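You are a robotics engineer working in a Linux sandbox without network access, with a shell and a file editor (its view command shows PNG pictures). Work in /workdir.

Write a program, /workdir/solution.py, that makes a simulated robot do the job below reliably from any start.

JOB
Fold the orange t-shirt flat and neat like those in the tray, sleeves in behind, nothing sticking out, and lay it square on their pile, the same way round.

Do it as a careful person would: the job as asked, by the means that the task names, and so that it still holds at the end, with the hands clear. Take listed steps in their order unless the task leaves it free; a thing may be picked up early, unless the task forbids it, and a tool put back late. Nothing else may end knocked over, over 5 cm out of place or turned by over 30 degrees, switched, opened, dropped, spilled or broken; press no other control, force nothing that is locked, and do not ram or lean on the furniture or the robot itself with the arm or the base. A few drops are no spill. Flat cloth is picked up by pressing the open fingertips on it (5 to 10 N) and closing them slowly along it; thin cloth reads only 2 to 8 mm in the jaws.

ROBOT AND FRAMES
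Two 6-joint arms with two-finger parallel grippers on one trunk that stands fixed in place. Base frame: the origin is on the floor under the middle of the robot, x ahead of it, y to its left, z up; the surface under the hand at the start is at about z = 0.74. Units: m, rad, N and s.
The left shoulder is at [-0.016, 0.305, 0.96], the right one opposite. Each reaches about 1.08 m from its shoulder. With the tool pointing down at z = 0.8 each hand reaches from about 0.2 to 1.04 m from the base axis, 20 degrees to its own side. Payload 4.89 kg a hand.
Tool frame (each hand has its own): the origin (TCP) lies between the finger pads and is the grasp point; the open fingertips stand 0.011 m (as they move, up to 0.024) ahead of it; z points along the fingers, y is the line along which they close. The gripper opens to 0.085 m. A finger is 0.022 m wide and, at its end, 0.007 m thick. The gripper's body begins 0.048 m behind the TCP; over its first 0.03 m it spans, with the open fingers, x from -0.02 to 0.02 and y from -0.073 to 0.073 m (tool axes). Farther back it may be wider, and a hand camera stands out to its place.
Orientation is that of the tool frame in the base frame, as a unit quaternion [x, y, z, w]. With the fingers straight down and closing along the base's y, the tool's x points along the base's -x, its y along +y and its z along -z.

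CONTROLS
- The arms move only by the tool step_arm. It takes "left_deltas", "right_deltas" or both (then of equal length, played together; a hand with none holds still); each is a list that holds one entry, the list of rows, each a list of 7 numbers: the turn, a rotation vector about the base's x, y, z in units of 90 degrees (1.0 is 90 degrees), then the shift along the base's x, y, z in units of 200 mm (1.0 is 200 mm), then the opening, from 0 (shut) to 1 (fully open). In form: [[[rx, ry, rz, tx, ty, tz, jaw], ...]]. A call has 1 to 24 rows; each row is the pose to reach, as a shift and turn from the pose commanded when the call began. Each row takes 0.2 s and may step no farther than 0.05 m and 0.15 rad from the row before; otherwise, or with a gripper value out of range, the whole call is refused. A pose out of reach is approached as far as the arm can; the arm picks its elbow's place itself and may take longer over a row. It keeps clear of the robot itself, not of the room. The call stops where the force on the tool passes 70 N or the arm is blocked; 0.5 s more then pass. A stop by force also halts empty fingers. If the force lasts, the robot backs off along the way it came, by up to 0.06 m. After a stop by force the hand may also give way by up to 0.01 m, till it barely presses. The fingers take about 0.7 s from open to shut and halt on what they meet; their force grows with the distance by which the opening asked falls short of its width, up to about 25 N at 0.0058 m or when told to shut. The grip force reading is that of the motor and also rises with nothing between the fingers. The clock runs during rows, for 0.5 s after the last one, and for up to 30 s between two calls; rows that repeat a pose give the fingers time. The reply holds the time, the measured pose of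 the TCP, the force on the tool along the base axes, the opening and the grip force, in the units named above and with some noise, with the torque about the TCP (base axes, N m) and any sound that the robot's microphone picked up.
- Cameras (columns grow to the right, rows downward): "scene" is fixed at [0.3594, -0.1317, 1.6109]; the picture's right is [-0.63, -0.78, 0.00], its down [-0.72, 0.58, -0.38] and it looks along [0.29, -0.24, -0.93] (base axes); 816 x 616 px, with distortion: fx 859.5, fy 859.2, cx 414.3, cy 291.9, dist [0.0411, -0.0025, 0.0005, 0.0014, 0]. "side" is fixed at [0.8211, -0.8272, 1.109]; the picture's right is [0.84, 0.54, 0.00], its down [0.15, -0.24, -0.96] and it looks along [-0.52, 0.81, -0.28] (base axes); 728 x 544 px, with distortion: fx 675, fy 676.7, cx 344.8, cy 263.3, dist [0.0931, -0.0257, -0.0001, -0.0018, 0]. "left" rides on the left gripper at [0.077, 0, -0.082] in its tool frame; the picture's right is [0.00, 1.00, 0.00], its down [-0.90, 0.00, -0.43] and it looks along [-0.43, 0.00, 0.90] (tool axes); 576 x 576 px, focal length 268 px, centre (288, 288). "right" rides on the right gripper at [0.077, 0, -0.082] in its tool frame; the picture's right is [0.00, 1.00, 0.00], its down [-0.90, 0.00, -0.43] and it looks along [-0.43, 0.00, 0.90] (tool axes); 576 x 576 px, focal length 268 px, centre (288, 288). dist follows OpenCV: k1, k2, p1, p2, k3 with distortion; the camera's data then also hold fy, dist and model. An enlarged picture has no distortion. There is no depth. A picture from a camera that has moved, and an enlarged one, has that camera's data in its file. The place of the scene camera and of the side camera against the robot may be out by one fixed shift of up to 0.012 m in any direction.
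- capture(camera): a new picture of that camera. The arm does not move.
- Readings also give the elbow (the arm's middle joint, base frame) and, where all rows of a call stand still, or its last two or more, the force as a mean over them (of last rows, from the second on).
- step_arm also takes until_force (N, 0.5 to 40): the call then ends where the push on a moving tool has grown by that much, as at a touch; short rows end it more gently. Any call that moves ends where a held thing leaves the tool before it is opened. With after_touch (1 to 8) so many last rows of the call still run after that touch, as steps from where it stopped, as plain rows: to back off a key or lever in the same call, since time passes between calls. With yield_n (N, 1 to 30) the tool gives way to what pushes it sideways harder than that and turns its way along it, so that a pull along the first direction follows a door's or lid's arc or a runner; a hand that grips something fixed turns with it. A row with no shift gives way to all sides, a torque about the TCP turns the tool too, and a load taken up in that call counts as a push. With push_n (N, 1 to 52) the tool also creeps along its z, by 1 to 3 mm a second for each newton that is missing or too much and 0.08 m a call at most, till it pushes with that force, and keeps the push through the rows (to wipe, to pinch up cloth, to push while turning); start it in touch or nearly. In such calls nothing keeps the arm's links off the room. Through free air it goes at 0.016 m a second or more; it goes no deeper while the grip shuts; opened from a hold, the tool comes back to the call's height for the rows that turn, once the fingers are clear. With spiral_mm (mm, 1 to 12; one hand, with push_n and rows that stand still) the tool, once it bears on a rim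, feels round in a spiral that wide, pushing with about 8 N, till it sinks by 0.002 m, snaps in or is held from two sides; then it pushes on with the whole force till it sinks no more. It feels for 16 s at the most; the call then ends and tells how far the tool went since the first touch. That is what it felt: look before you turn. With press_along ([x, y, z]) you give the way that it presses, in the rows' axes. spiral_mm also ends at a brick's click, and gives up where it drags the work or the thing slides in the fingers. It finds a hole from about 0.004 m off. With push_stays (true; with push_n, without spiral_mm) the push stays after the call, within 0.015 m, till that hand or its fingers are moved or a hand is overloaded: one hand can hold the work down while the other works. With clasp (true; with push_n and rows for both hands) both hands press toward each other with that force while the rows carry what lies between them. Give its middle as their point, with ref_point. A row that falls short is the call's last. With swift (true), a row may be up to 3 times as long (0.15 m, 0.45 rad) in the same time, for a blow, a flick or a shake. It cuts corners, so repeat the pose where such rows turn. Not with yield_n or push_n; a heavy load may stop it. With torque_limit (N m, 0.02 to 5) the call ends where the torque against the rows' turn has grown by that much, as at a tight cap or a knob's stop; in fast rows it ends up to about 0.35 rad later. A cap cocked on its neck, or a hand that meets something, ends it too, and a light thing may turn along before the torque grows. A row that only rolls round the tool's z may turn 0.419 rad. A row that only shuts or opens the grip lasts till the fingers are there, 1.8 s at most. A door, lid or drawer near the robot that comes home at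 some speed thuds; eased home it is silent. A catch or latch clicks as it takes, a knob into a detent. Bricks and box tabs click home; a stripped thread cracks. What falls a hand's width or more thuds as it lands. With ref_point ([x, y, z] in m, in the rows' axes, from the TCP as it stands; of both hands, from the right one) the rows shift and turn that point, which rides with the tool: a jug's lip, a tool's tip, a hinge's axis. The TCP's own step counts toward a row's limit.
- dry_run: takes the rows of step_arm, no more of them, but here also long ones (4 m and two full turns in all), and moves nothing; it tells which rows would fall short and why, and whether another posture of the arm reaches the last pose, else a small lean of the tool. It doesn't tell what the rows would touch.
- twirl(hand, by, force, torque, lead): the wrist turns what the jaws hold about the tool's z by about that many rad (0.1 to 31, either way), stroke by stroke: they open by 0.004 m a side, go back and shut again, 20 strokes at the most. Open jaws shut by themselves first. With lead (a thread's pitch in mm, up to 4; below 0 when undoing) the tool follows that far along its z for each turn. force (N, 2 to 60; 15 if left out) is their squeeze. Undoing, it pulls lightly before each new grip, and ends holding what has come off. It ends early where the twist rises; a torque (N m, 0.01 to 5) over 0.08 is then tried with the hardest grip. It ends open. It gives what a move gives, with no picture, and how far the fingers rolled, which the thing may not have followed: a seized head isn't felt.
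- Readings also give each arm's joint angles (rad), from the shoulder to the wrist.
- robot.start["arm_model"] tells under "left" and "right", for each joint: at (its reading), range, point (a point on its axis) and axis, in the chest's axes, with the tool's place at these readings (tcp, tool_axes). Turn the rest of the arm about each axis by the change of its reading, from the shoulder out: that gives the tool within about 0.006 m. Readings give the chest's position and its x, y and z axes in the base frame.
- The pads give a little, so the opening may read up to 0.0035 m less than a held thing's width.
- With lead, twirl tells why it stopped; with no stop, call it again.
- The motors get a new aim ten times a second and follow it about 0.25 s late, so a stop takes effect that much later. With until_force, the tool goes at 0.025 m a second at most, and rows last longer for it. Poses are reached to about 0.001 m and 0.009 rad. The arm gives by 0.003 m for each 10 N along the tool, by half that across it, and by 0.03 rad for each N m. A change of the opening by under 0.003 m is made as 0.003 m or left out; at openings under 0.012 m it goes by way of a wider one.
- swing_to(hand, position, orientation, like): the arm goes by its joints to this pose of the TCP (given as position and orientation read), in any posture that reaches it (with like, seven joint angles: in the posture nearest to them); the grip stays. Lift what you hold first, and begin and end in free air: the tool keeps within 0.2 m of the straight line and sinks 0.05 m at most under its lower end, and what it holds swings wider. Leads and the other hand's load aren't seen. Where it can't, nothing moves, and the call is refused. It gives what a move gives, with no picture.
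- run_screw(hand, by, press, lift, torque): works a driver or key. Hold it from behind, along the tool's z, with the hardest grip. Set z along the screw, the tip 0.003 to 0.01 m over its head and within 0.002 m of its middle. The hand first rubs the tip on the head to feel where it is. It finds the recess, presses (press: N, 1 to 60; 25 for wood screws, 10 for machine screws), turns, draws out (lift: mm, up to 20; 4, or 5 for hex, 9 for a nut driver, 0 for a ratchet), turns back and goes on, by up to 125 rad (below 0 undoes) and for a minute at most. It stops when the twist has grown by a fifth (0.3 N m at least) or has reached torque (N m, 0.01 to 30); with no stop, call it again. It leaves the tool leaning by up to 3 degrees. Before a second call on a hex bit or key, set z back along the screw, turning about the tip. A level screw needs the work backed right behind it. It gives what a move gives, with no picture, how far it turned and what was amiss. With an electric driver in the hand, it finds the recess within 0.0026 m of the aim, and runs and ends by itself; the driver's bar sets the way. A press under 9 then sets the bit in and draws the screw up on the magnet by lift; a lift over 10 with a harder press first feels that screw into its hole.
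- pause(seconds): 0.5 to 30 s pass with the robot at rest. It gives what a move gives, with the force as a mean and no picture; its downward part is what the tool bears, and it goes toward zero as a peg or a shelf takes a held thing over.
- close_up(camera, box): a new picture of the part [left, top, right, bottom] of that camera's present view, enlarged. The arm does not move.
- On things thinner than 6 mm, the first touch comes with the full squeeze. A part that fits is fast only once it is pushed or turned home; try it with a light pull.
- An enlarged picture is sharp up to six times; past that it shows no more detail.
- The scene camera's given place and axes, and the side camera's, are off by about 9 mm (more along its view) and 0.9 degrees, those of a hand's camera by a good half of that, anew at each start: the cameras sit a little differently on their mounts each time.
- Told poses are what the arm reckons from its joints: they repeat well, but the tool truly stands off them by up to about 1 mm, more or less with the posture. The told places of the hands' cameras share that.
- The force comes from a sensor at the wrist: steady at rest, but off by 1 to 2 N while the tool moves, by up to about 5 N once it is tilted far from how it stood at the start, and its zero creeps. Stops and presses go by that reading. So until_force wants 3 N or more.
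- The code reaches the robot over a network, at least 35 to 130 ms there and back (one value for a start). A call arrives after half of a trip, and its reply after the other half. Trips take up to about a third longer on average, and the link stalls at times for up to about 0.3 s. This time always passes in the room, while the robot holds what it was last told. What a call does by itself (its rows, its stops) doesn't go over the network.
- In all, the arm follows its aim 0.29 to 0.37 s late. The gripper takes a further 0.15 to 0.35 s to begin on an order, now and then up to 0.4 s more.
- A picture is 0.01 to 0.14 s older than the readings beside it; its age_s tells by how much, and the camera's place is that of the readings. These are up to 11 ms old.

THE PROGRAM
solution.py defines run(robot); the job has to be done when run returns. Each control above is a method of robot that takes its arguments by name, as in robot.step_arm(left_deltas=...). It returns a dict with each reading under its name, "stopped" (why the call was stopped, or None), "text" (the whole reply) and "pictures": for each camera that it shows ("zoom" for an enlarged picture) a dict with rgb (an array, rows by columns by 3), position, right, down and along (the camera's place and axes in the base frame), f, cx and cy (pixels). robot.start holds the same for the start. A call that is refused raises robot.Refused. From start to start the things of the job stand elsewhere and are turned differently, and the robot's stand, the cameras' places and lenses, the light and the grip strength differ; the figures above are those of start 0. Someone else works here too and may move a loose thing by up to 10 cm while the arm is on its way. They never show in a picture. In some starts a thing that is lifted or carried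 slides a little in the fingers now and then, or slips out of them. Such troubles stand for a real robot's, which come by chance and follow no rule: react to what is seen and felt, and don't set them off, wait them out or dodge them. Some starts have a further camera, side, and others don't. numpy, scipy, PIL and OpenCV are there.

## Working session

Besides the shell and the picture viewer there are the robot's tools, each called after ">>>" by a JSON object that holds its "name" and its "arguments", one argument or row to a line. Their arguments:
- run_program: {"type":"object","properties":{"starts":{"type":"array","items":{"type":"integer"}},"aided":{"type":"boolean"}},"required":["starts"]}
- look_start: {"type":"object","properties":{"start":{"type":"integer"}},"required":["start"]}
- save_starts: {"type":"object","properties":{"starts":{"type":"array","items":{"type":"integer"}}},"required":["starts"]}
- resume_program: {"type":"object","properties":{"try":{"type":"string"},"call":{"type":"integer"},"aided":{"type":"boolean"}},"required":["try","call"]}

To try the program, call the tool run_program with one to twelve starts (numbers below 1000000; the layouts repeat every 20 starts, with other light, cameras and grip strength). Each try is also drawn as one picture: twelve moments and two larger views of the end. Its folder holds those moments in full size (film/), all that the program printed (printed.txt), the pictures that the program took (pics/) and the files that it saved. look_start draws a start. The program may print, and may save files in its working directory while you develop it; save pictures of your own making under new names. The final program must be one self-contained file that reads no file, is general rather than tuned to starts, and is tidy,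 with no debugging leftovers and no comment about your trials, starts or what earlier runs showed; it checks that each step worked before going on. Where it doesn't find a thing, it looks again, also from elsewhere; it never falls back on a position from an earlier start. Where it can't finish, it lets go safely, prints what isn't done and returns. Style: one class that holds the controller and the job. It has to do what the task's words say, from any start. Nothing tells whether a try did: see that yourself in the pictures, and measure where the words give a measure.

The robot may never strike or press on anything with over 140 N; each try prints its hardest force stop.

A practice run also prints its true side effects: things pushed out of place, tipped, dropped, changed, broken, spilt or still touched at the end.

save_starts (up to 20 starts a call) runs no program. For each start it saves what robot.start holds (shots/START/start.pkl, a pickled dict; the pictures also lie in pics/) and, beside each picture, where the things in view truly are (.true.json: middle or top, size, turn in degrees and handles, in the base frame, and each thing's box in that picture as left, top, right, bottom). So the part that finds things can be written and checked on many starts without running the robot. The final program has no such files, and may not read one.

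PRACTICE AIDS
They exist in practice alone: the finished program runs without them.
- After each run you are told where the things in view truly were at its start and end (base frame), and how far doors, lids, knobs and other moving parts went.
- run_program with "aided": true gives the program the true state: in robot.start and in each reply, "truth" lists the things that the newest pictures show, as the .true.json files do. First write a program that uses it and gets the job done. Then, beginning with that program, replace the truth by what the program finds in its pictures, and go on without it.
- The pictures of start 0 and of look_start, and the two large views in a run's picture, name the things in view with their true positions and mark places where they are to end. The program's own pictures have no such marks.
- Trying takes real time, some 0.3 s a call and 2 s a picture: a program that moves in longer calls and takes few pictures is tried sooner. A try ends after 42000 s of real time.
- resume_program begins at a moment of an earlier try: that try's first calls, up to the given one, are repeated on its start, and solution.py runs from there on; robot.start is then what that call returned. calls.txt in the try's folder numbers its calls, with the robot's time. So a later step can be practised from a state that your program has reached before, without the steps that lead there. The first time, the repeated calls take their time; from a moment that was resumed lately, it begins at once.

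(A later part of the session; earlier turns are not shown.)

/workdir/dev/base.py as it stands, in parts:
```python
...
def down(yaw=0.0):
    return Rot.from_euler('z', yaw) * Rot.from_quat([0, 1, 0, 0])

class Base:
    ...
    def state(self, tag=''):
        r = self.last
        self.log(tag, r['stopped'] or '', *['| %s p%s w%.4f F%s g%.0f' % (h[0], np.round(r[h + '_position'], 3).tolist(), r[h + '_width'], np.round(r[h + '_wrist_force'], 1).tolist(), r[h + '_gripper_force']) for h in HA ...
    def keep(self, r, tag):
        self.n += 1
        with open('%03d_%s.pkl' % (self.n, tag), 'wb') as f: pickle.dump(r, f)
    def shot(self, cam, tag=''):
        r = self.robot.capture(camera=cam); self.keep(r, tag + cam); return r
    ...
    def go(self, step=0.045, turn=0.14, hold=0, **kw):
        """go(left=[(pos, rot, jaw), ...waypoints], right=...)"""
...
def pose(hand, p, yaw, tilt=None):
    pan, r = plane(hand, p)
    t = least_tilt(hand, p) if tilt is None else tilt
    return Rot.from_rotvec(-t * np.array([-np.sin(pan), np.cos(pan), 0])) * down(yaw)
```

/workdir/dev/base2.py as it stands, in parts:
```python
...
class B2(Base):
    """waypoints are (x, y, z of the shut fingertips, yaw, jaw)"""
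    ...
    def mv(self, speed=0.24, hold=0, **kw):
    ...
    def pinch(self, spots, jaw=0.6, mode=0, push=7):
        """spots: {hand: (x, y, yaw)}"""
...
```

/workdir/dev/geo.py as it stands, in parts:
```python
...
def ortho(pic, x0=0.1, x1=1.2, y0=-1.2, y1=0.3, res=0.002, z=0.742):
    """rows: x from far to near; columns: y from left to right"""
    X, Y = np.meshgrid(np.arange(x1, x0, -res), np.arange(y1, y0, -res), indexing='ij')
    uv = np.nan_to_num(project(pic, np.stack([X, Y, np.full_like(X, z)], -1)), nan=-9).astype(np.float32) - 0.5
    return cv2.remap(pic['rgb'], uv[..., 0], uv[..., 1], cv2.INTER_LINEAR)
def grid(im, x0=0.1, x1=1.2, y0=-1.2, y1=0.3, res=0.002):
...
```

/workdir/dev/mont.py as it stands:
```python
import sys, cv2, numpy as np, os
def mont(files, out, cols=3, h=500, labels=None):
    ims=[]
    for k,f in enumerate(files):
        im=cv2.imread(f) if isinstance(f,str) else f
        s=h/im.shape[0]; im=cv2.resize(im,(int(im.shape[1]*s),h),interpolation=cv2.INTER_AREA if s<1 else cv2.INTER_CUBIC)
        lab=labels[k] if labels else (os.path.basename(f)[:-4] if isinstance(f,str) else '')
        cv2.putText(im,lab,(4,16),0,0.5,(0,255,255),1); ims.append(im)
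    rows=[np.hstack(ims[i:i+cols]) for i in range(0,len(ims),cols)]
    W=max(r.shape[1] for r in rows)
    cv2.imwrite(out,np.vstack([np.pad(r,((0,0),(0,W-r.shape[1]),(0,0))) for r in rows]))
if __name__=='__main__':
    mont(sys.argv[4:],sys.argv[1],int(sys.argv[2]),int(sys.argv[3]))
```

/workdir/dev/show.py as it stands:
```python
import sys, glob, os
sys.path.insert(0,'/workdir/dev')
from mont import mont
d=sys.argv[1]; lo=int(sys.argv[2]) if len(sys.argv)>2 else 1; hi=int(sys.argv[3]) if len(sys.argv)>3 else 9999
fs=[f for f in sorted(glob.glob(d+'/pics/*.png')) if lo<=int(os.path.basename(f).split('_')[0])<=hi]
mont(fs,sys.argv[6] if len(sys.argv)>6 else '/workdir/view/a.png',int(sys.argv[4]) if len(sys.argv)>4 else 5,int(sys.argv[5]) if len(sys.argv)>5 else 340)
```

View /workdir/view/a.png

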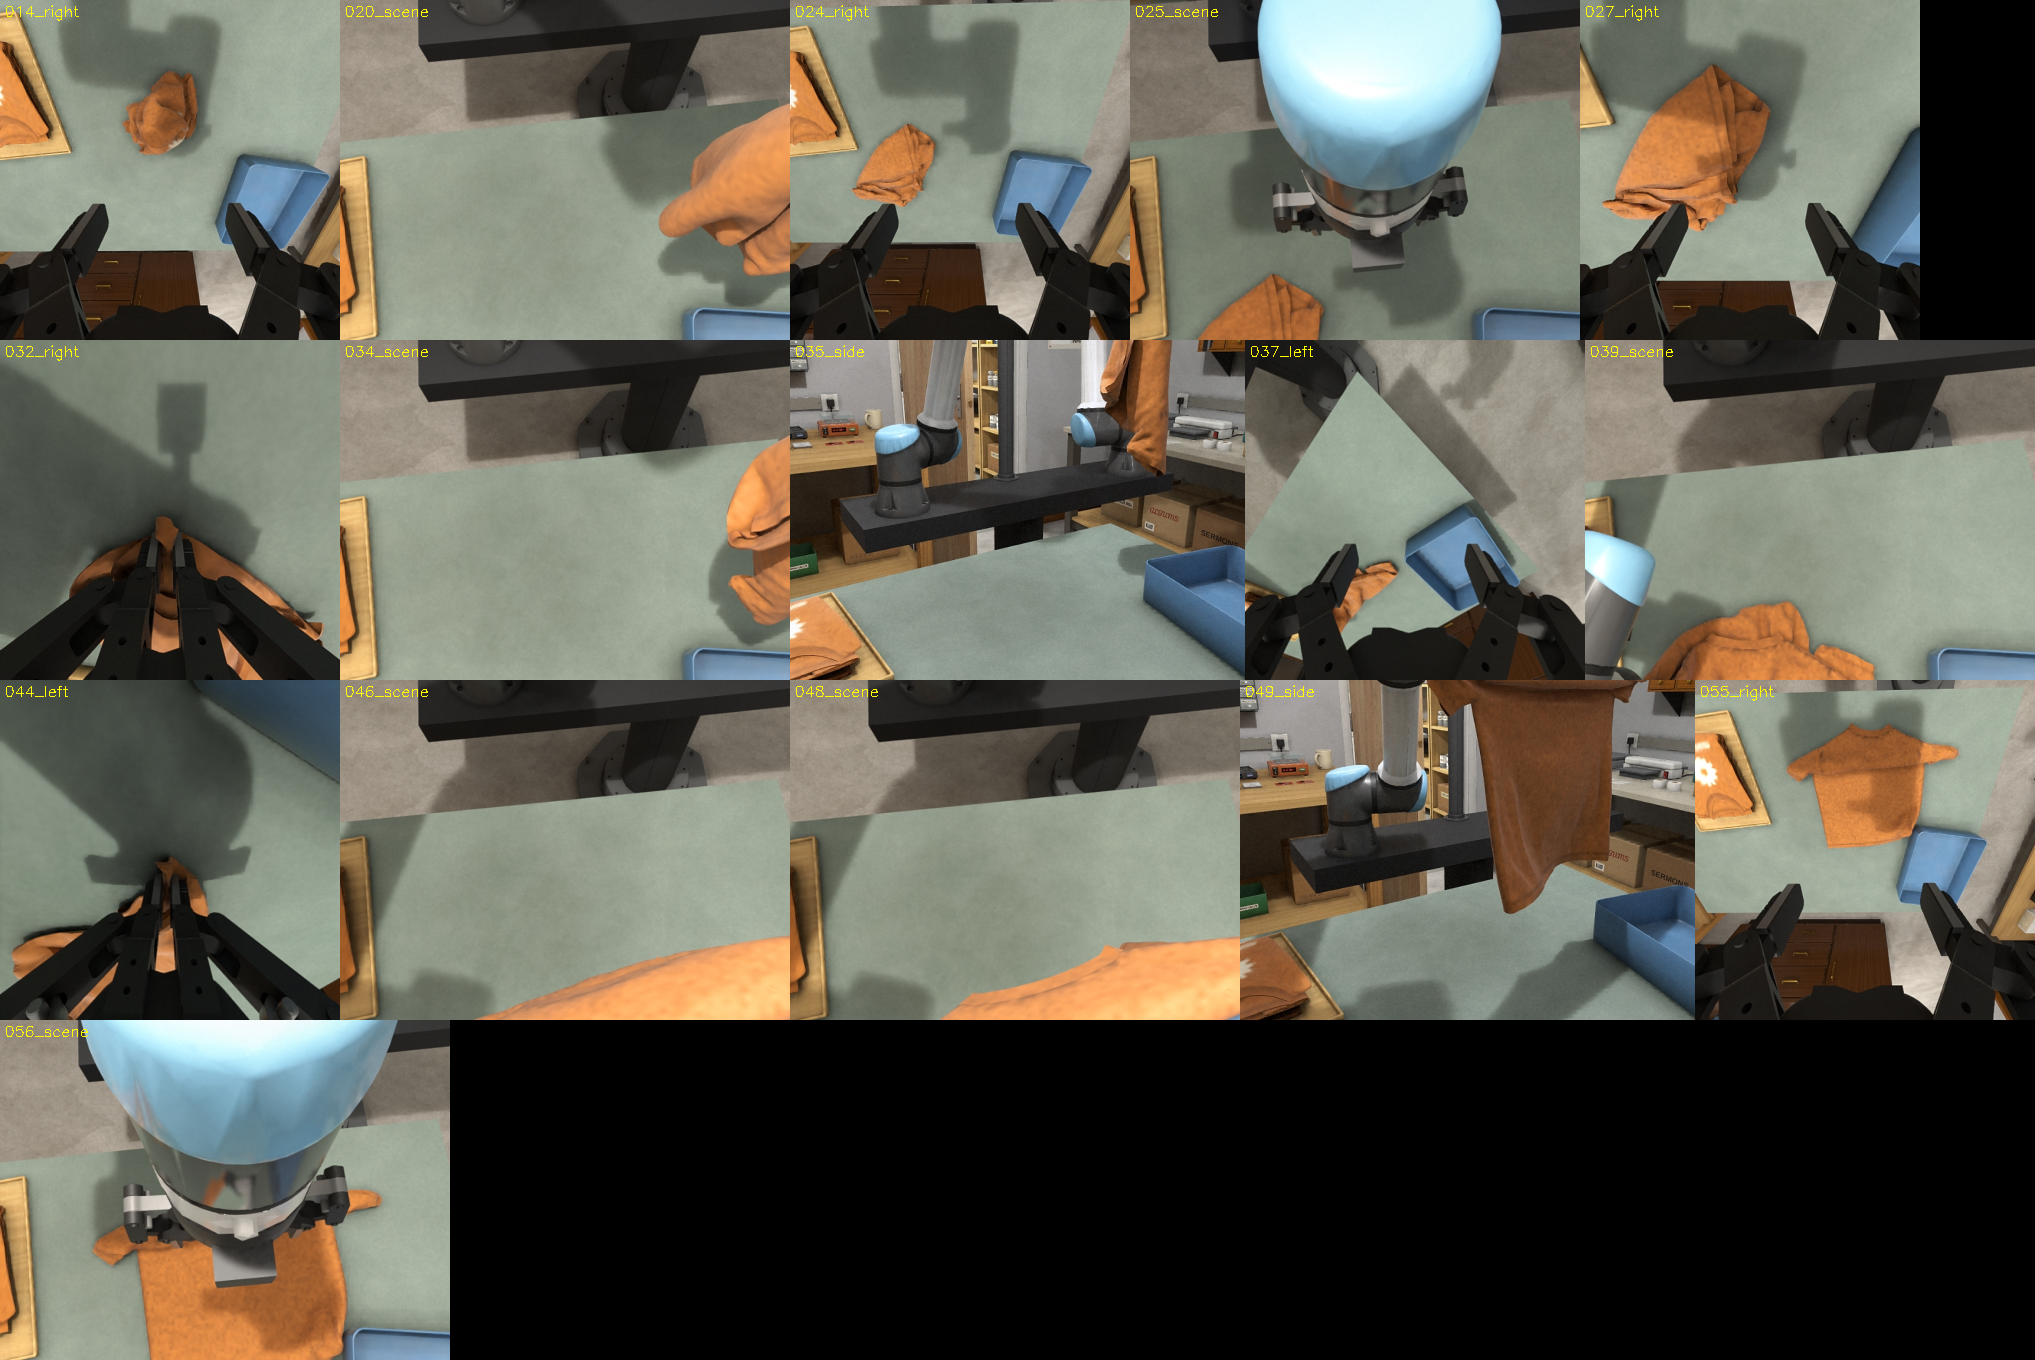

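View /workdir/view/b.png

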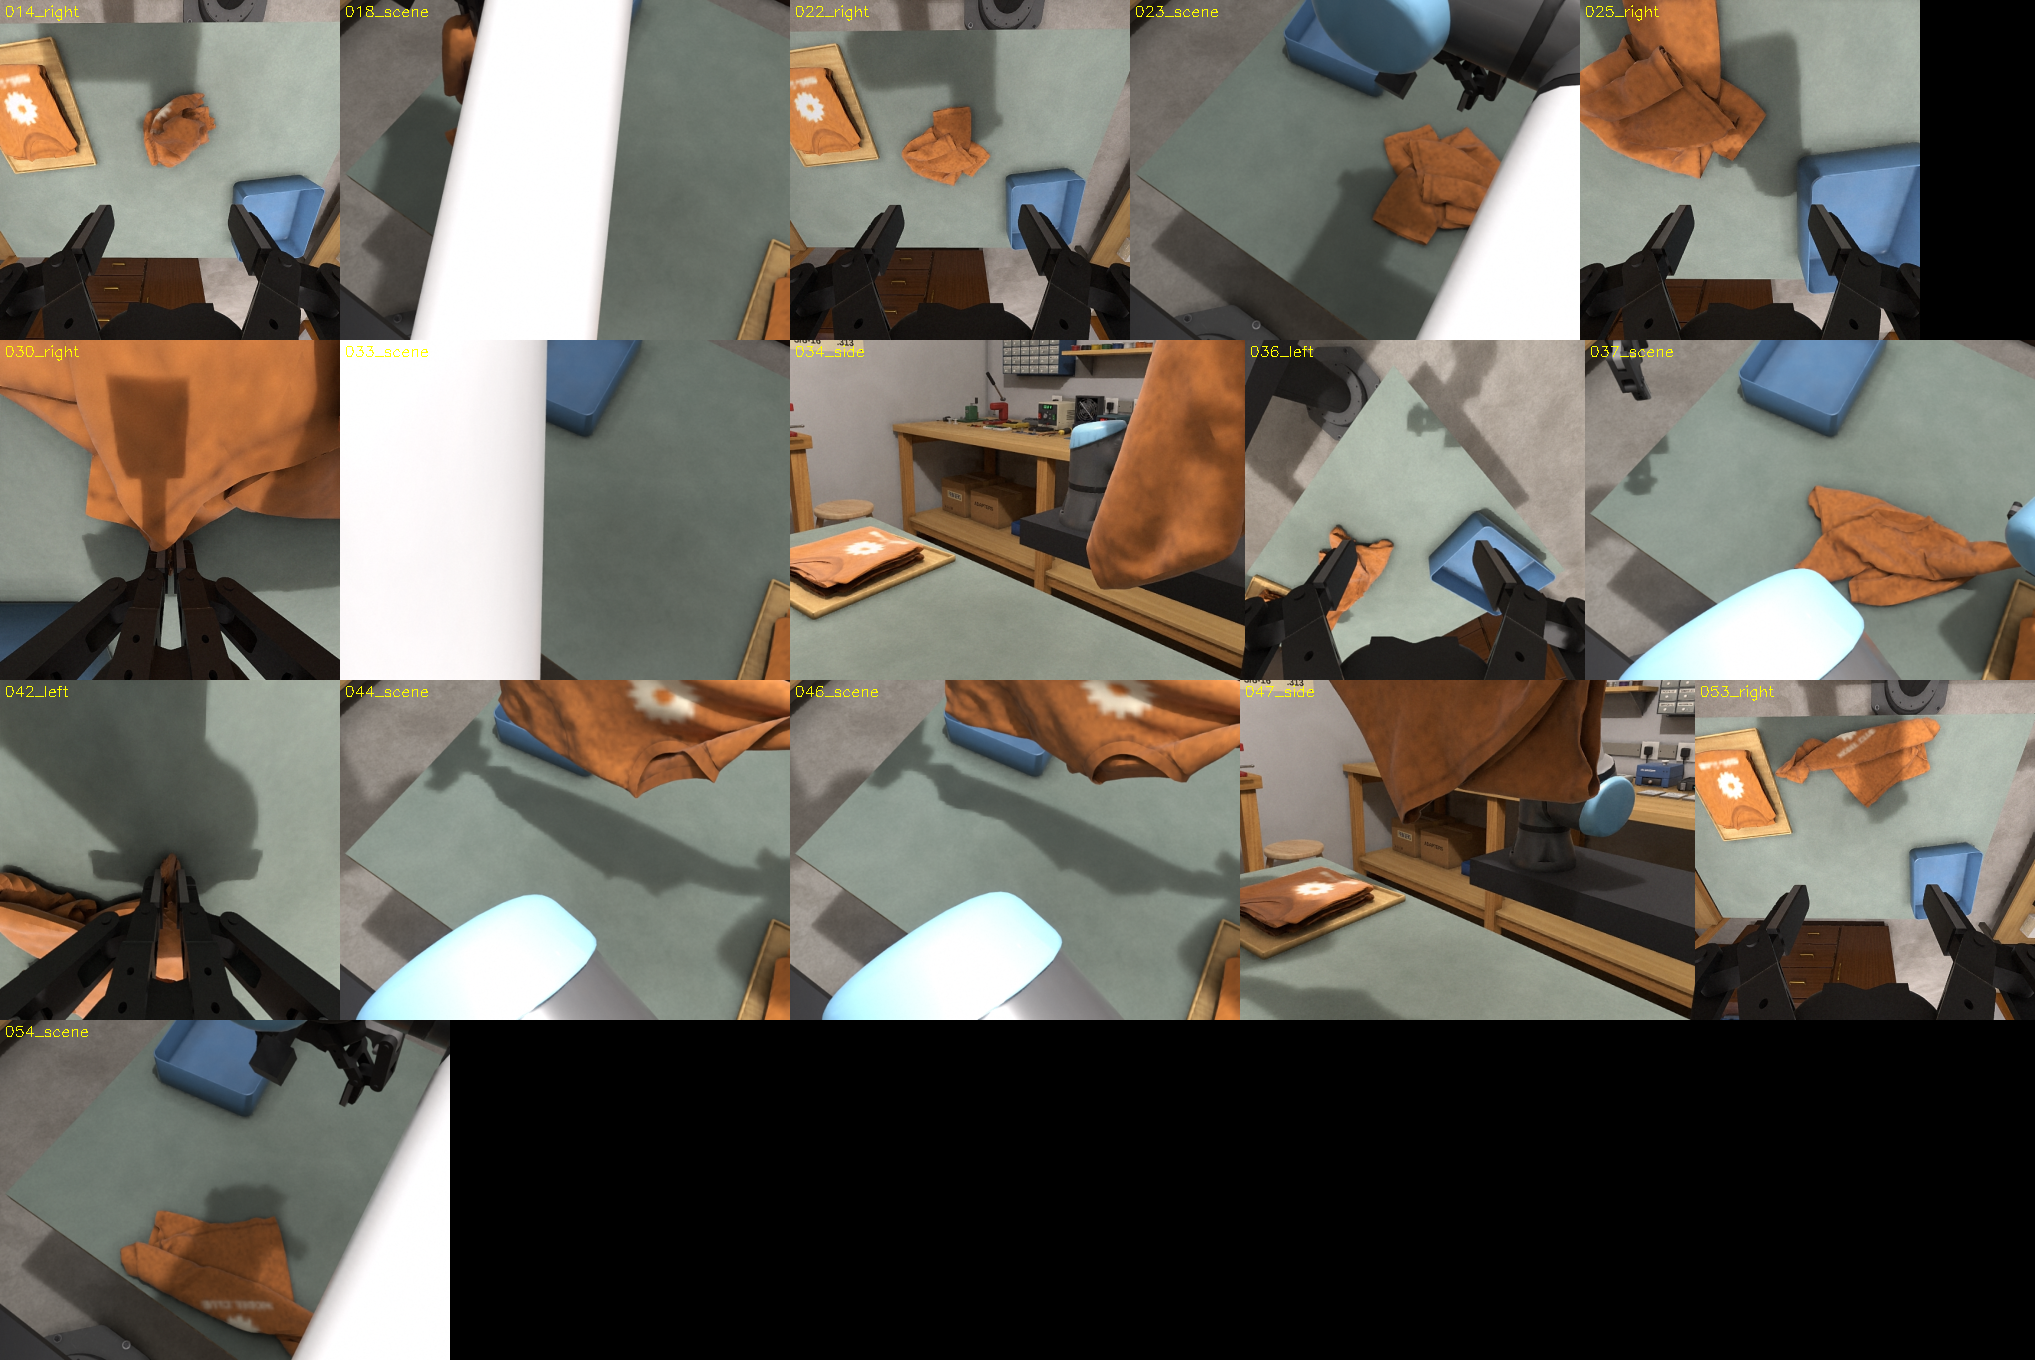

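```bash
cd /workdir
python3 -c "
import sys,glob; sys.path.insert(0,'dev')
from geo import *; from mont import mont; import pickle
ims=[]
for s in (9,11,14):
    f=sorted(glob.glob(f'runs/005_start{s}/0*_right.pkl'))[-1]
    r=pickle.load(open(f,'rb'))
    B=dict(x0=0.25,x1=0.87,y0=-0.65,y1=0.07,res=0.001)
    a=grid(ortho(r['pictures']['right'],**B),**B)
    t=[t for t in r['truth'] if t['name'].startswith('orange')][0]
    for p in t['own_corners']+[t['neck']]: cv2.circle(a,(int((0.07-p[1])*1000),int((0.87-p[0])*1000)),4,(255,0,0),1)
    ims.append(a[:,:,::-1].copy())
mont(ims,'view/a.png',3,620)
"; tail -5 runs/005_start12/calls.txt; grep STOP runs/005_start12/printed.txt; grep -h 'pinch\|near' runs/005_start{14,11,12}/printed.txt | cut -c1-160
```

```text
28 36.5 s capture
29 41.4 s step_arm
30 41.4 s capture
31 41.5 s capture
32 44.4 s step_arm
[  29.8    308] near  | l p[0.45, 0.2, 1.224] w0.0853 F[0.1, 0.3, 0.2] g0 | r p[0.657, -0.172, 0.765] w0.0512 F[0.7, -0.2, 0.7] g1
[  34.5    444] pinch  | l p[0.45, 0.2, 1.224] w0.0853 F[0.1, 0.1, 0.4] g0 | r p[0.658, -0.172, 0.767] w0.0041 F[1.4, -1.2, 8.1] g29
[  45.0    724] near  | l p[0.592, -0.141, 0.766] w0.0512 F[0.7, 0.4, 2.4] g0 | r p[0.649, -0.492, 0.91] w0.0036 F[0.4, -0.4, -0.3] g29
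[  53.8    963] pinch  | l p[0.593, -0.142, 0.769] w0.0084 F[1.3, -0.1, 6.3] g10 | r p[0.649, -0.492, 0.91] w0.0036 F[0.5, -0.1, -0.4] g29
[  12.3     40] near  | l p[0.45, 0.2, 1.224] w0.0851 F[0.0, -0.5, 0.3] g0 | r p[0.483, -0.28, 0.765] w0.0511 F[-0.5, 0.1, 1.3] g1
[  16.5    187] pinch  | l p[0.45, 0.2, 1.224] w0.0851 F[-0.2, -0.4, 0.4] g0 | r p[0.483, -0.28, 0.767] w0.0081 F[0.5, -0.6, 5.2] g15
[  32.6    472] near  | l p[0.45, 0.2, 1.224] w0.0851 F[-0.6, -0.1, -0.3] g0 | r p[0.671, -0.28, 0.764] w0.0514 F[-0.6, 0.1, 5.9] g2
[  36.5    579] pinch  | l p[0.45, 0.2, 1.224] w0.0851 F[-0.8, -0.4, -0.3] g0 | r p[0.672, -0.281, 0.768] w0.0067 F[0.4, -0.6, 7.3] g12
[  48.8    889] near  | l p[0.61, -0.182, 0.765] w0.0511 F[-0.1, 0.2, 0.9] g0 | r p[0.651, -0.54, 0.912] w0.0067 F[0.3, 0.3, -0.7] g13
[  57.3   1112] pinch  | l p[0.611, -0.183, 0.767] w0.0081 F[1.2, -0.4, 6.6] g3 | r p[0.651, -0.54, 0.912] w0.0067 F[0.0, 0.1, -0.4] g12
[  26.1    287] near  | l p[0.45, 0.2, 1.224] w0.0851 F[-0.1, 0.0, -0.1] g0 | r p[0.509, -0.285, 0.765] w0.0515 F[0.3, -0.2, 0.8] g0
[  33.4    535] pinch  | l p[0.45, 0.2, 1.224] w0.0851 F[-0.1, 0.0, 0.0] g0 | r p[0.508, -0.286, 0.767] w0.0073 F[-1.2, -0.2, 7.5] g3
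    b.pinch({'left': (*t, near_yaw('left', t, a))}, mode=mode)
  File "solution.py", line 136, in pinch
    self.mv(**{h: [[x, y, TZ + 0.02, a, jaw], [x, y, TZ + lift + 0.004, a, jaw]] for h, (x, y, a) in spots.items()}); self.state('near')
```

View /workdir/view/a.png

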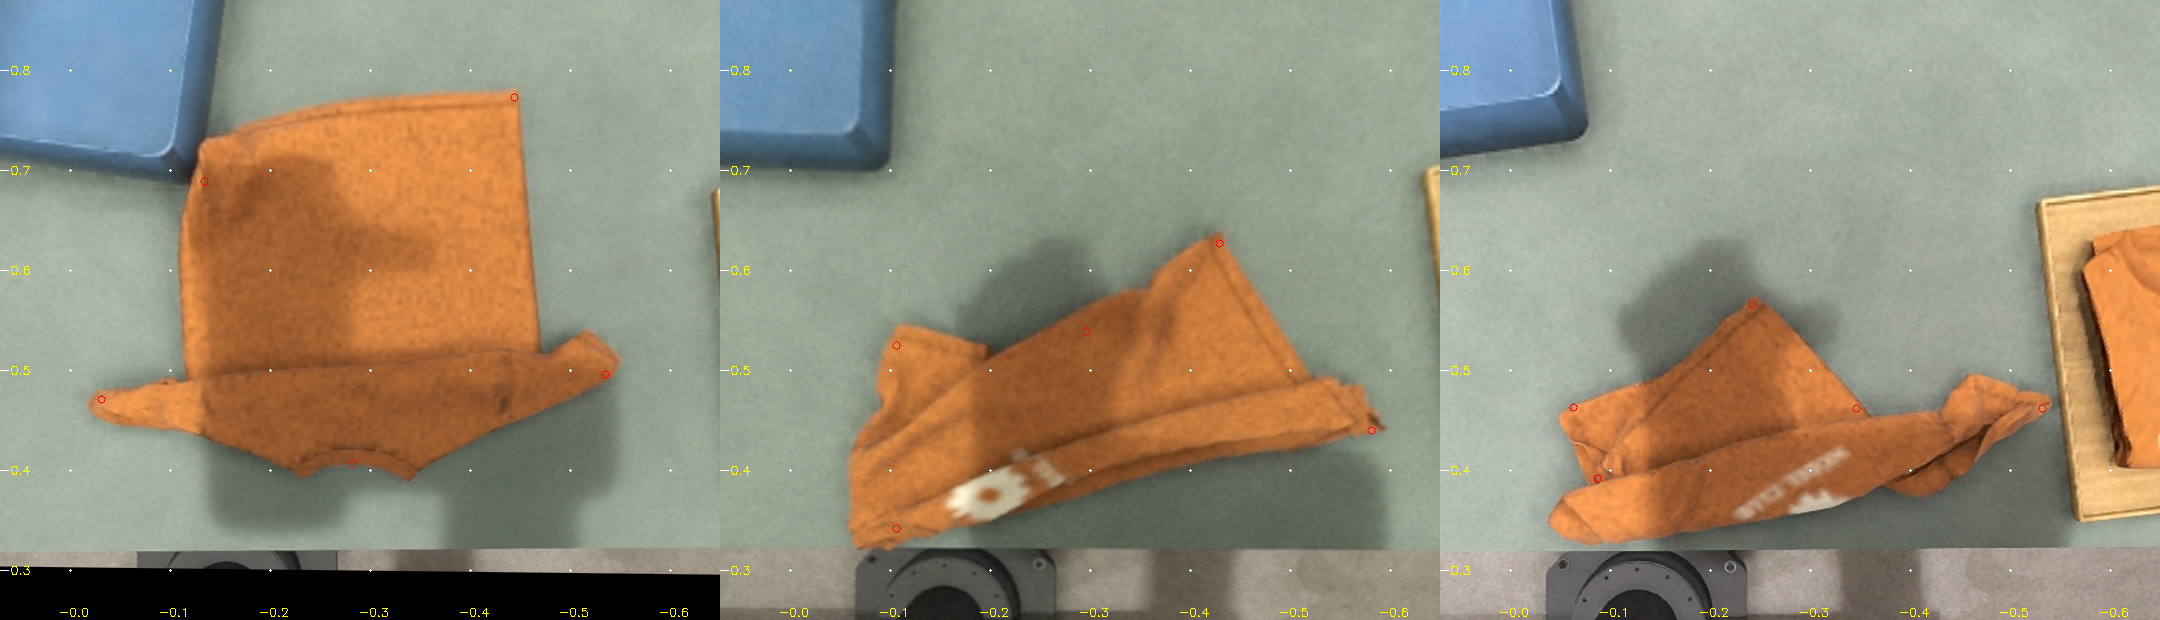

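```bash
cd /workdir
cat > dev/cal.py <<'EOF'
import numpy as np, cv2, pickle, glob, sys, time
from scipy.spatial.transform import Rotation as Rot
from scipy.optimize import least_squares
def axes(pic): return np.column_stack([pic['right'], pic['down'], pic['along']])
def nadir(pic, f=230, size=640):
    """the picture as a camera at the same place, looking straight down, would see it"""
    K = np.array([[pic['f'], 0, pic['cx'] - 0.5], [0, pic['f'], pic['cy'] - 0.5], [0, 0, 1]])
    Kn = np.array([[f, 0, size / 2], [0, f, size / 2], [0, 0, 1]])
    H = Kn @ np.diag([1, -1, -1]) @ axes(pic) @ np.linalg.inv(K)
    g = cv2.cvtColor(pic['rgb'], cv2.COLOR_RGB2GRAY)
    m = np.zeros(g.shape, np.uint8); m[6:int(g.shape[0] * 0.58), 6:-6] = 255
    return cv2.warpPerspective(g, H, (size, size)), cv2.warpPerspective(m, H, (size, size)), np.linalg.inv(K) @ np.linalg.inv(H)
def calibrate(pics):
    sift = cv2.SIFT_create(contrastThreshold=0.01)
    feats = []
    for p in pics:
        g, m, back = nadir(p)
        kp, des = sift.detectAndCompute(g, cv2.erode(m, np.ones((9, 9), np.uint8)))
        r = np.c_[[k.pt for k in kp], np.ones(len(kp))] ; r[:, :2] -= 0.25; r = r @ back.T
        feats.append((r / np.linalg.norm(r, axis=1, keepdims=True), des))
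    A, B, I, J = [], [], [], []
    for i in range(len(pics)):
        for j in range(i):
            for a, b in cv2.BFMatcher().knnMatch(feats[i][1], feats[j][1], k=2):
                if a.distance < 0.7 * b.distance:
                    A.append(feats[i][0][a.queryIdx]); B.append(feats[j][0][a.trainIdx]); I.append(i); J.append(j)
    A, B = np.array(A), np.array(B); ax = np.array([axes(p) for p in pics]); pos = np.array([p['position'] for p in pics])
    def gaps(x):
        R = Rot.from_rotvec(x[:3]).as_matrix()
        a = np.einsum('nij,nj->ni', ax[I] @ R, A); b = np.einsum('nij,nj->ni', ax[J] @ R, B)
        base = (pos[I] + ax[I] @ x[3:]) - (pos[J] + ax[J] @ x[3:])
        na, nb = np.cross(base, a), np.cross(base, b)
        return np.sum(na * b, 1) / np.sqrt(np.sum(na * na, 1) + np.sum(nb * nb, 1))
    x = np.zeros(6); prior = np.r_[[0.008] * 3, [0.005] * 3]
    for s in (0.01, 0.003, 0.0012):
        r = least_squares(lambda x: np.r_[gaps(x) / s, x / prior], x, loss='cauchy'); x = r.x
    g = gaps(x); sd = np.sqrt(np.diag(np.linalg.inv(r.jac.T @ r.jac)))
    print('n', len(g), 'inl', np.sum(abs(g) < 0.003), 'med %.4f -> %.4f' % (np.median(abs(gaps(0 * x))), np.median(abs(g))), 'rot deg', np.round(np.degrees(x[:3]), 2), 'mm', np.round(x[3:] * 1000, 1), 'sd', np.round(np.degrees(sd[:3]), 2), np.round(sd[3:] * 1000, 1))
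    return x
def corrected(pic, x):
    ax = axes(pic); R = ax @ Rot.from_rotvec(x[:3]).as_matrix()
    return dict(pic, position=pic['position'] + ax @ x[3:], right=R[:, 0], down=R[:, 1], along=R[:, 2])
if __name__ == '__main__':
    for s in (9, 11, 12, 14):
        st = pickle.load(open(f'/workdir/shots/{s}/start.pkl', 'rb'))
        for h in ('right', 'left'):
            pics = [pickle.load(open(f, 'rb'))['pictures'][h] for f in sorted(glob.glob(f'/workdir/runs/005_start{s}/00[1-7]_*{h}.pkl'))]
            t = time.time(); print(s, h, len(pics), end=' '); calibrate(pics)
            print('   +start', end=' '); calibrate(pics + [st['pictures'][h]])
    print(time.time() - t)
EOF
python3 dev/cal.py
```

```text
9 right 4 n 276 inl 213 med 0.0039 -> 0.0006 rot deg [0.25 0.05 0.42] mm [0.4 0.8 0.3] sd [0.08 0.1  0.2 ] [0.3 2.4 4.6]
   +start n 379 inl 258 med 0.0040 -> 0.0008 rot deg [0.21 0.09 0.33] mm [ 0.2  0.8 -0.1] sd [0.07 0.03 0.07] [0.1 2.3 4.5]
9 left 3 n 133 inl 98 med 0.0036 -> 0.0007 rot deg [0.17 0.16 0.06] mm [ 0.4  0.  -0. ] sd [0.14 0.21 0.43] [0.7 5.  5. ]
   +start n 188 inl 139 med 0.0035 -> 0.0006 rot deg [0.22 0.17 0.03] mm [ 0.4 -8.  -1.2] sd [0.13 0.06 0.12] [0.3 4.2 5.4]
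11 right 4 n 228 inl 142 med 0.0067 -> 0.0016 rot deg [ 0.18  0.06 -0.25] mm [3.7 0.  0. ] sd [0.12 0.08 0.11] [0.6 2.4 4.5]
   +start n 391 inl 232 med 0.0067 -> 0.0019 rot deg [ 0.12  0.08 -0.24] mm [ 3.5 -0.5 -0.2] sd [0.08 0.07 0.05] [0.6 2.3 4.5]
11 left 3 n 66 inl 32 med 0.0162 -> 0.0033 rot deg [-0.2  -0.49 -0.08] mm [-5.8  0.2  0.1] sd [0.21 0.24 0.48] [1.2 5.  5. ]
   +start n 95 inl 41 med 0.0162 -> 0.0040 rot deg [ 0.2  -0.06 -0.48] mm [-12.2   3.8   1.1] sd [0.2  0.07 0.15] [0.4 3.3 5.3]
12 right 4 n 254 inl 184 med 0.0084 -> 0.0008 rot deg [-0.09  0.58 -0.45] mm [0.8 0.4 0.1] sd [0.1  0.05 0.1 ] [0.2 2.4 4.5]
   +start n 359 inl 233 med 0.0087 -> 0.0010 rot deg [-0.12  0.62 -0.54] mm [0.6 0.2 0.3] sd [0.08 0.03 0.06] [0.2 2.3 4.5]
12 left 3 n 139 inl 110 med 0.0053 -> 0.0005 rot deg [-0.05  0.15  0.04] mm [2.9 0.1 0. ] sd [0.12 0.21 0.43] [0.8 5.  5. ]
   +start n 234 inl 180 med 0.0047 -> 0.0005 rot deg [-0.05 -0.12  0.6 ] mm [ 4.  -3.  -1.1] sd [0.1  0.07 0.13] [0.6 3.5 5.2]
14 right 4 n 278 inl 205 med 0.0061 -> 0.0009 rot deg [-0.18 -0.46  0.13] mm [ 0.7 -2.2 -0.8] sd [0.14 0.05 0.09] [0.2 2.7 4.9]
   +start n 450 inl 318 med 0.0056 -> 0.0010 rot deg [-0.19 -0.47  0.15] mm [ 0.8 -2.3 -0.9] sd [0.06 0.03 0.05] [0.1 2.4 4.9]
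14 left 3 n 104 inl 69 med 0.0029 -> 0.0010 rot deg [-0.05 -0.15 -0.08] mm [ 1.2 -0.2 -0.1] sd [0.15 0.21 0.44] [0.7 5.  5. ]
   +start n 156 inl 90 med 0.0033 -> 0.0012 rot deg [ 0.04  0.05 -0.5 ] mm [ 0.5 10.8  0.9] sd [0.15 0.06 0.13] [0.2 3.3 5.3]
0.5270826816558838
```

```bash
cd /workdir; cat > dev/e3.py <<'EOF'
def run(robot):
    b = B2(robot); n = np.nan
    b.keep(robot.start, 'start')
    views = [((0.50, -0.62, 1.20, 0.0), (0.45, 0.20, 1.20, -0.5), 0), ((0.62, -0.50, 1.15, 1.5), (0.55, 0.10, 1.15, -2.0), 0), ((0.70, -0.45, 1.15, -1.5), (0.55, 0.05, 1.15, 1.0), 0),
             ((0.68, -0.55, 1.05, -2.8), (0.62, 0.0, 1.05, -3.2), 0), ((0.55, -0.70, 1.0, -0.5), (0.5, -0.1, 1.0, -0.7), 0), ((0.55, -0.25, 1.20, 0.0), (0.45, 0.25, 1.15, -1.2), 0)]
    for r, l, _ in views:
        b.mv(right=[*r, 1], left=[*l, 1], speed=0.5, hold=3); b.state(); b.shot('right', 'cal'); b.shot('left', 'cal')
    for t, yaw in ((0.5, 1.5), (-0.4, 0.0)):
        pr, pl = np.array([0.62, -0.5, 1.05]), np.array([0.5, 0.05, 1.05])
        b.go(right=(pr, pose('right', pr, yaw, t)), left=(pl, pose('left', pl, -0.6 - yaw, t)), hold=3); b.state(); b.shot('right', 'cal'); b.shot('left', 'cal')
EOF
cat dev/base.py dev/base2.py dev/e3.py > solution.py; python3 dev/fake.py 3 | tail -1
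```

```text
[  26.6      0]   | l p[0.5, 0.05, 1.05] w0.0850 F[0.0, 0.0, 0.0] g0 | r p[0.62, -0.5, 1.05] w0.0850 F[0.0, 0.0, 0.0] g0
```

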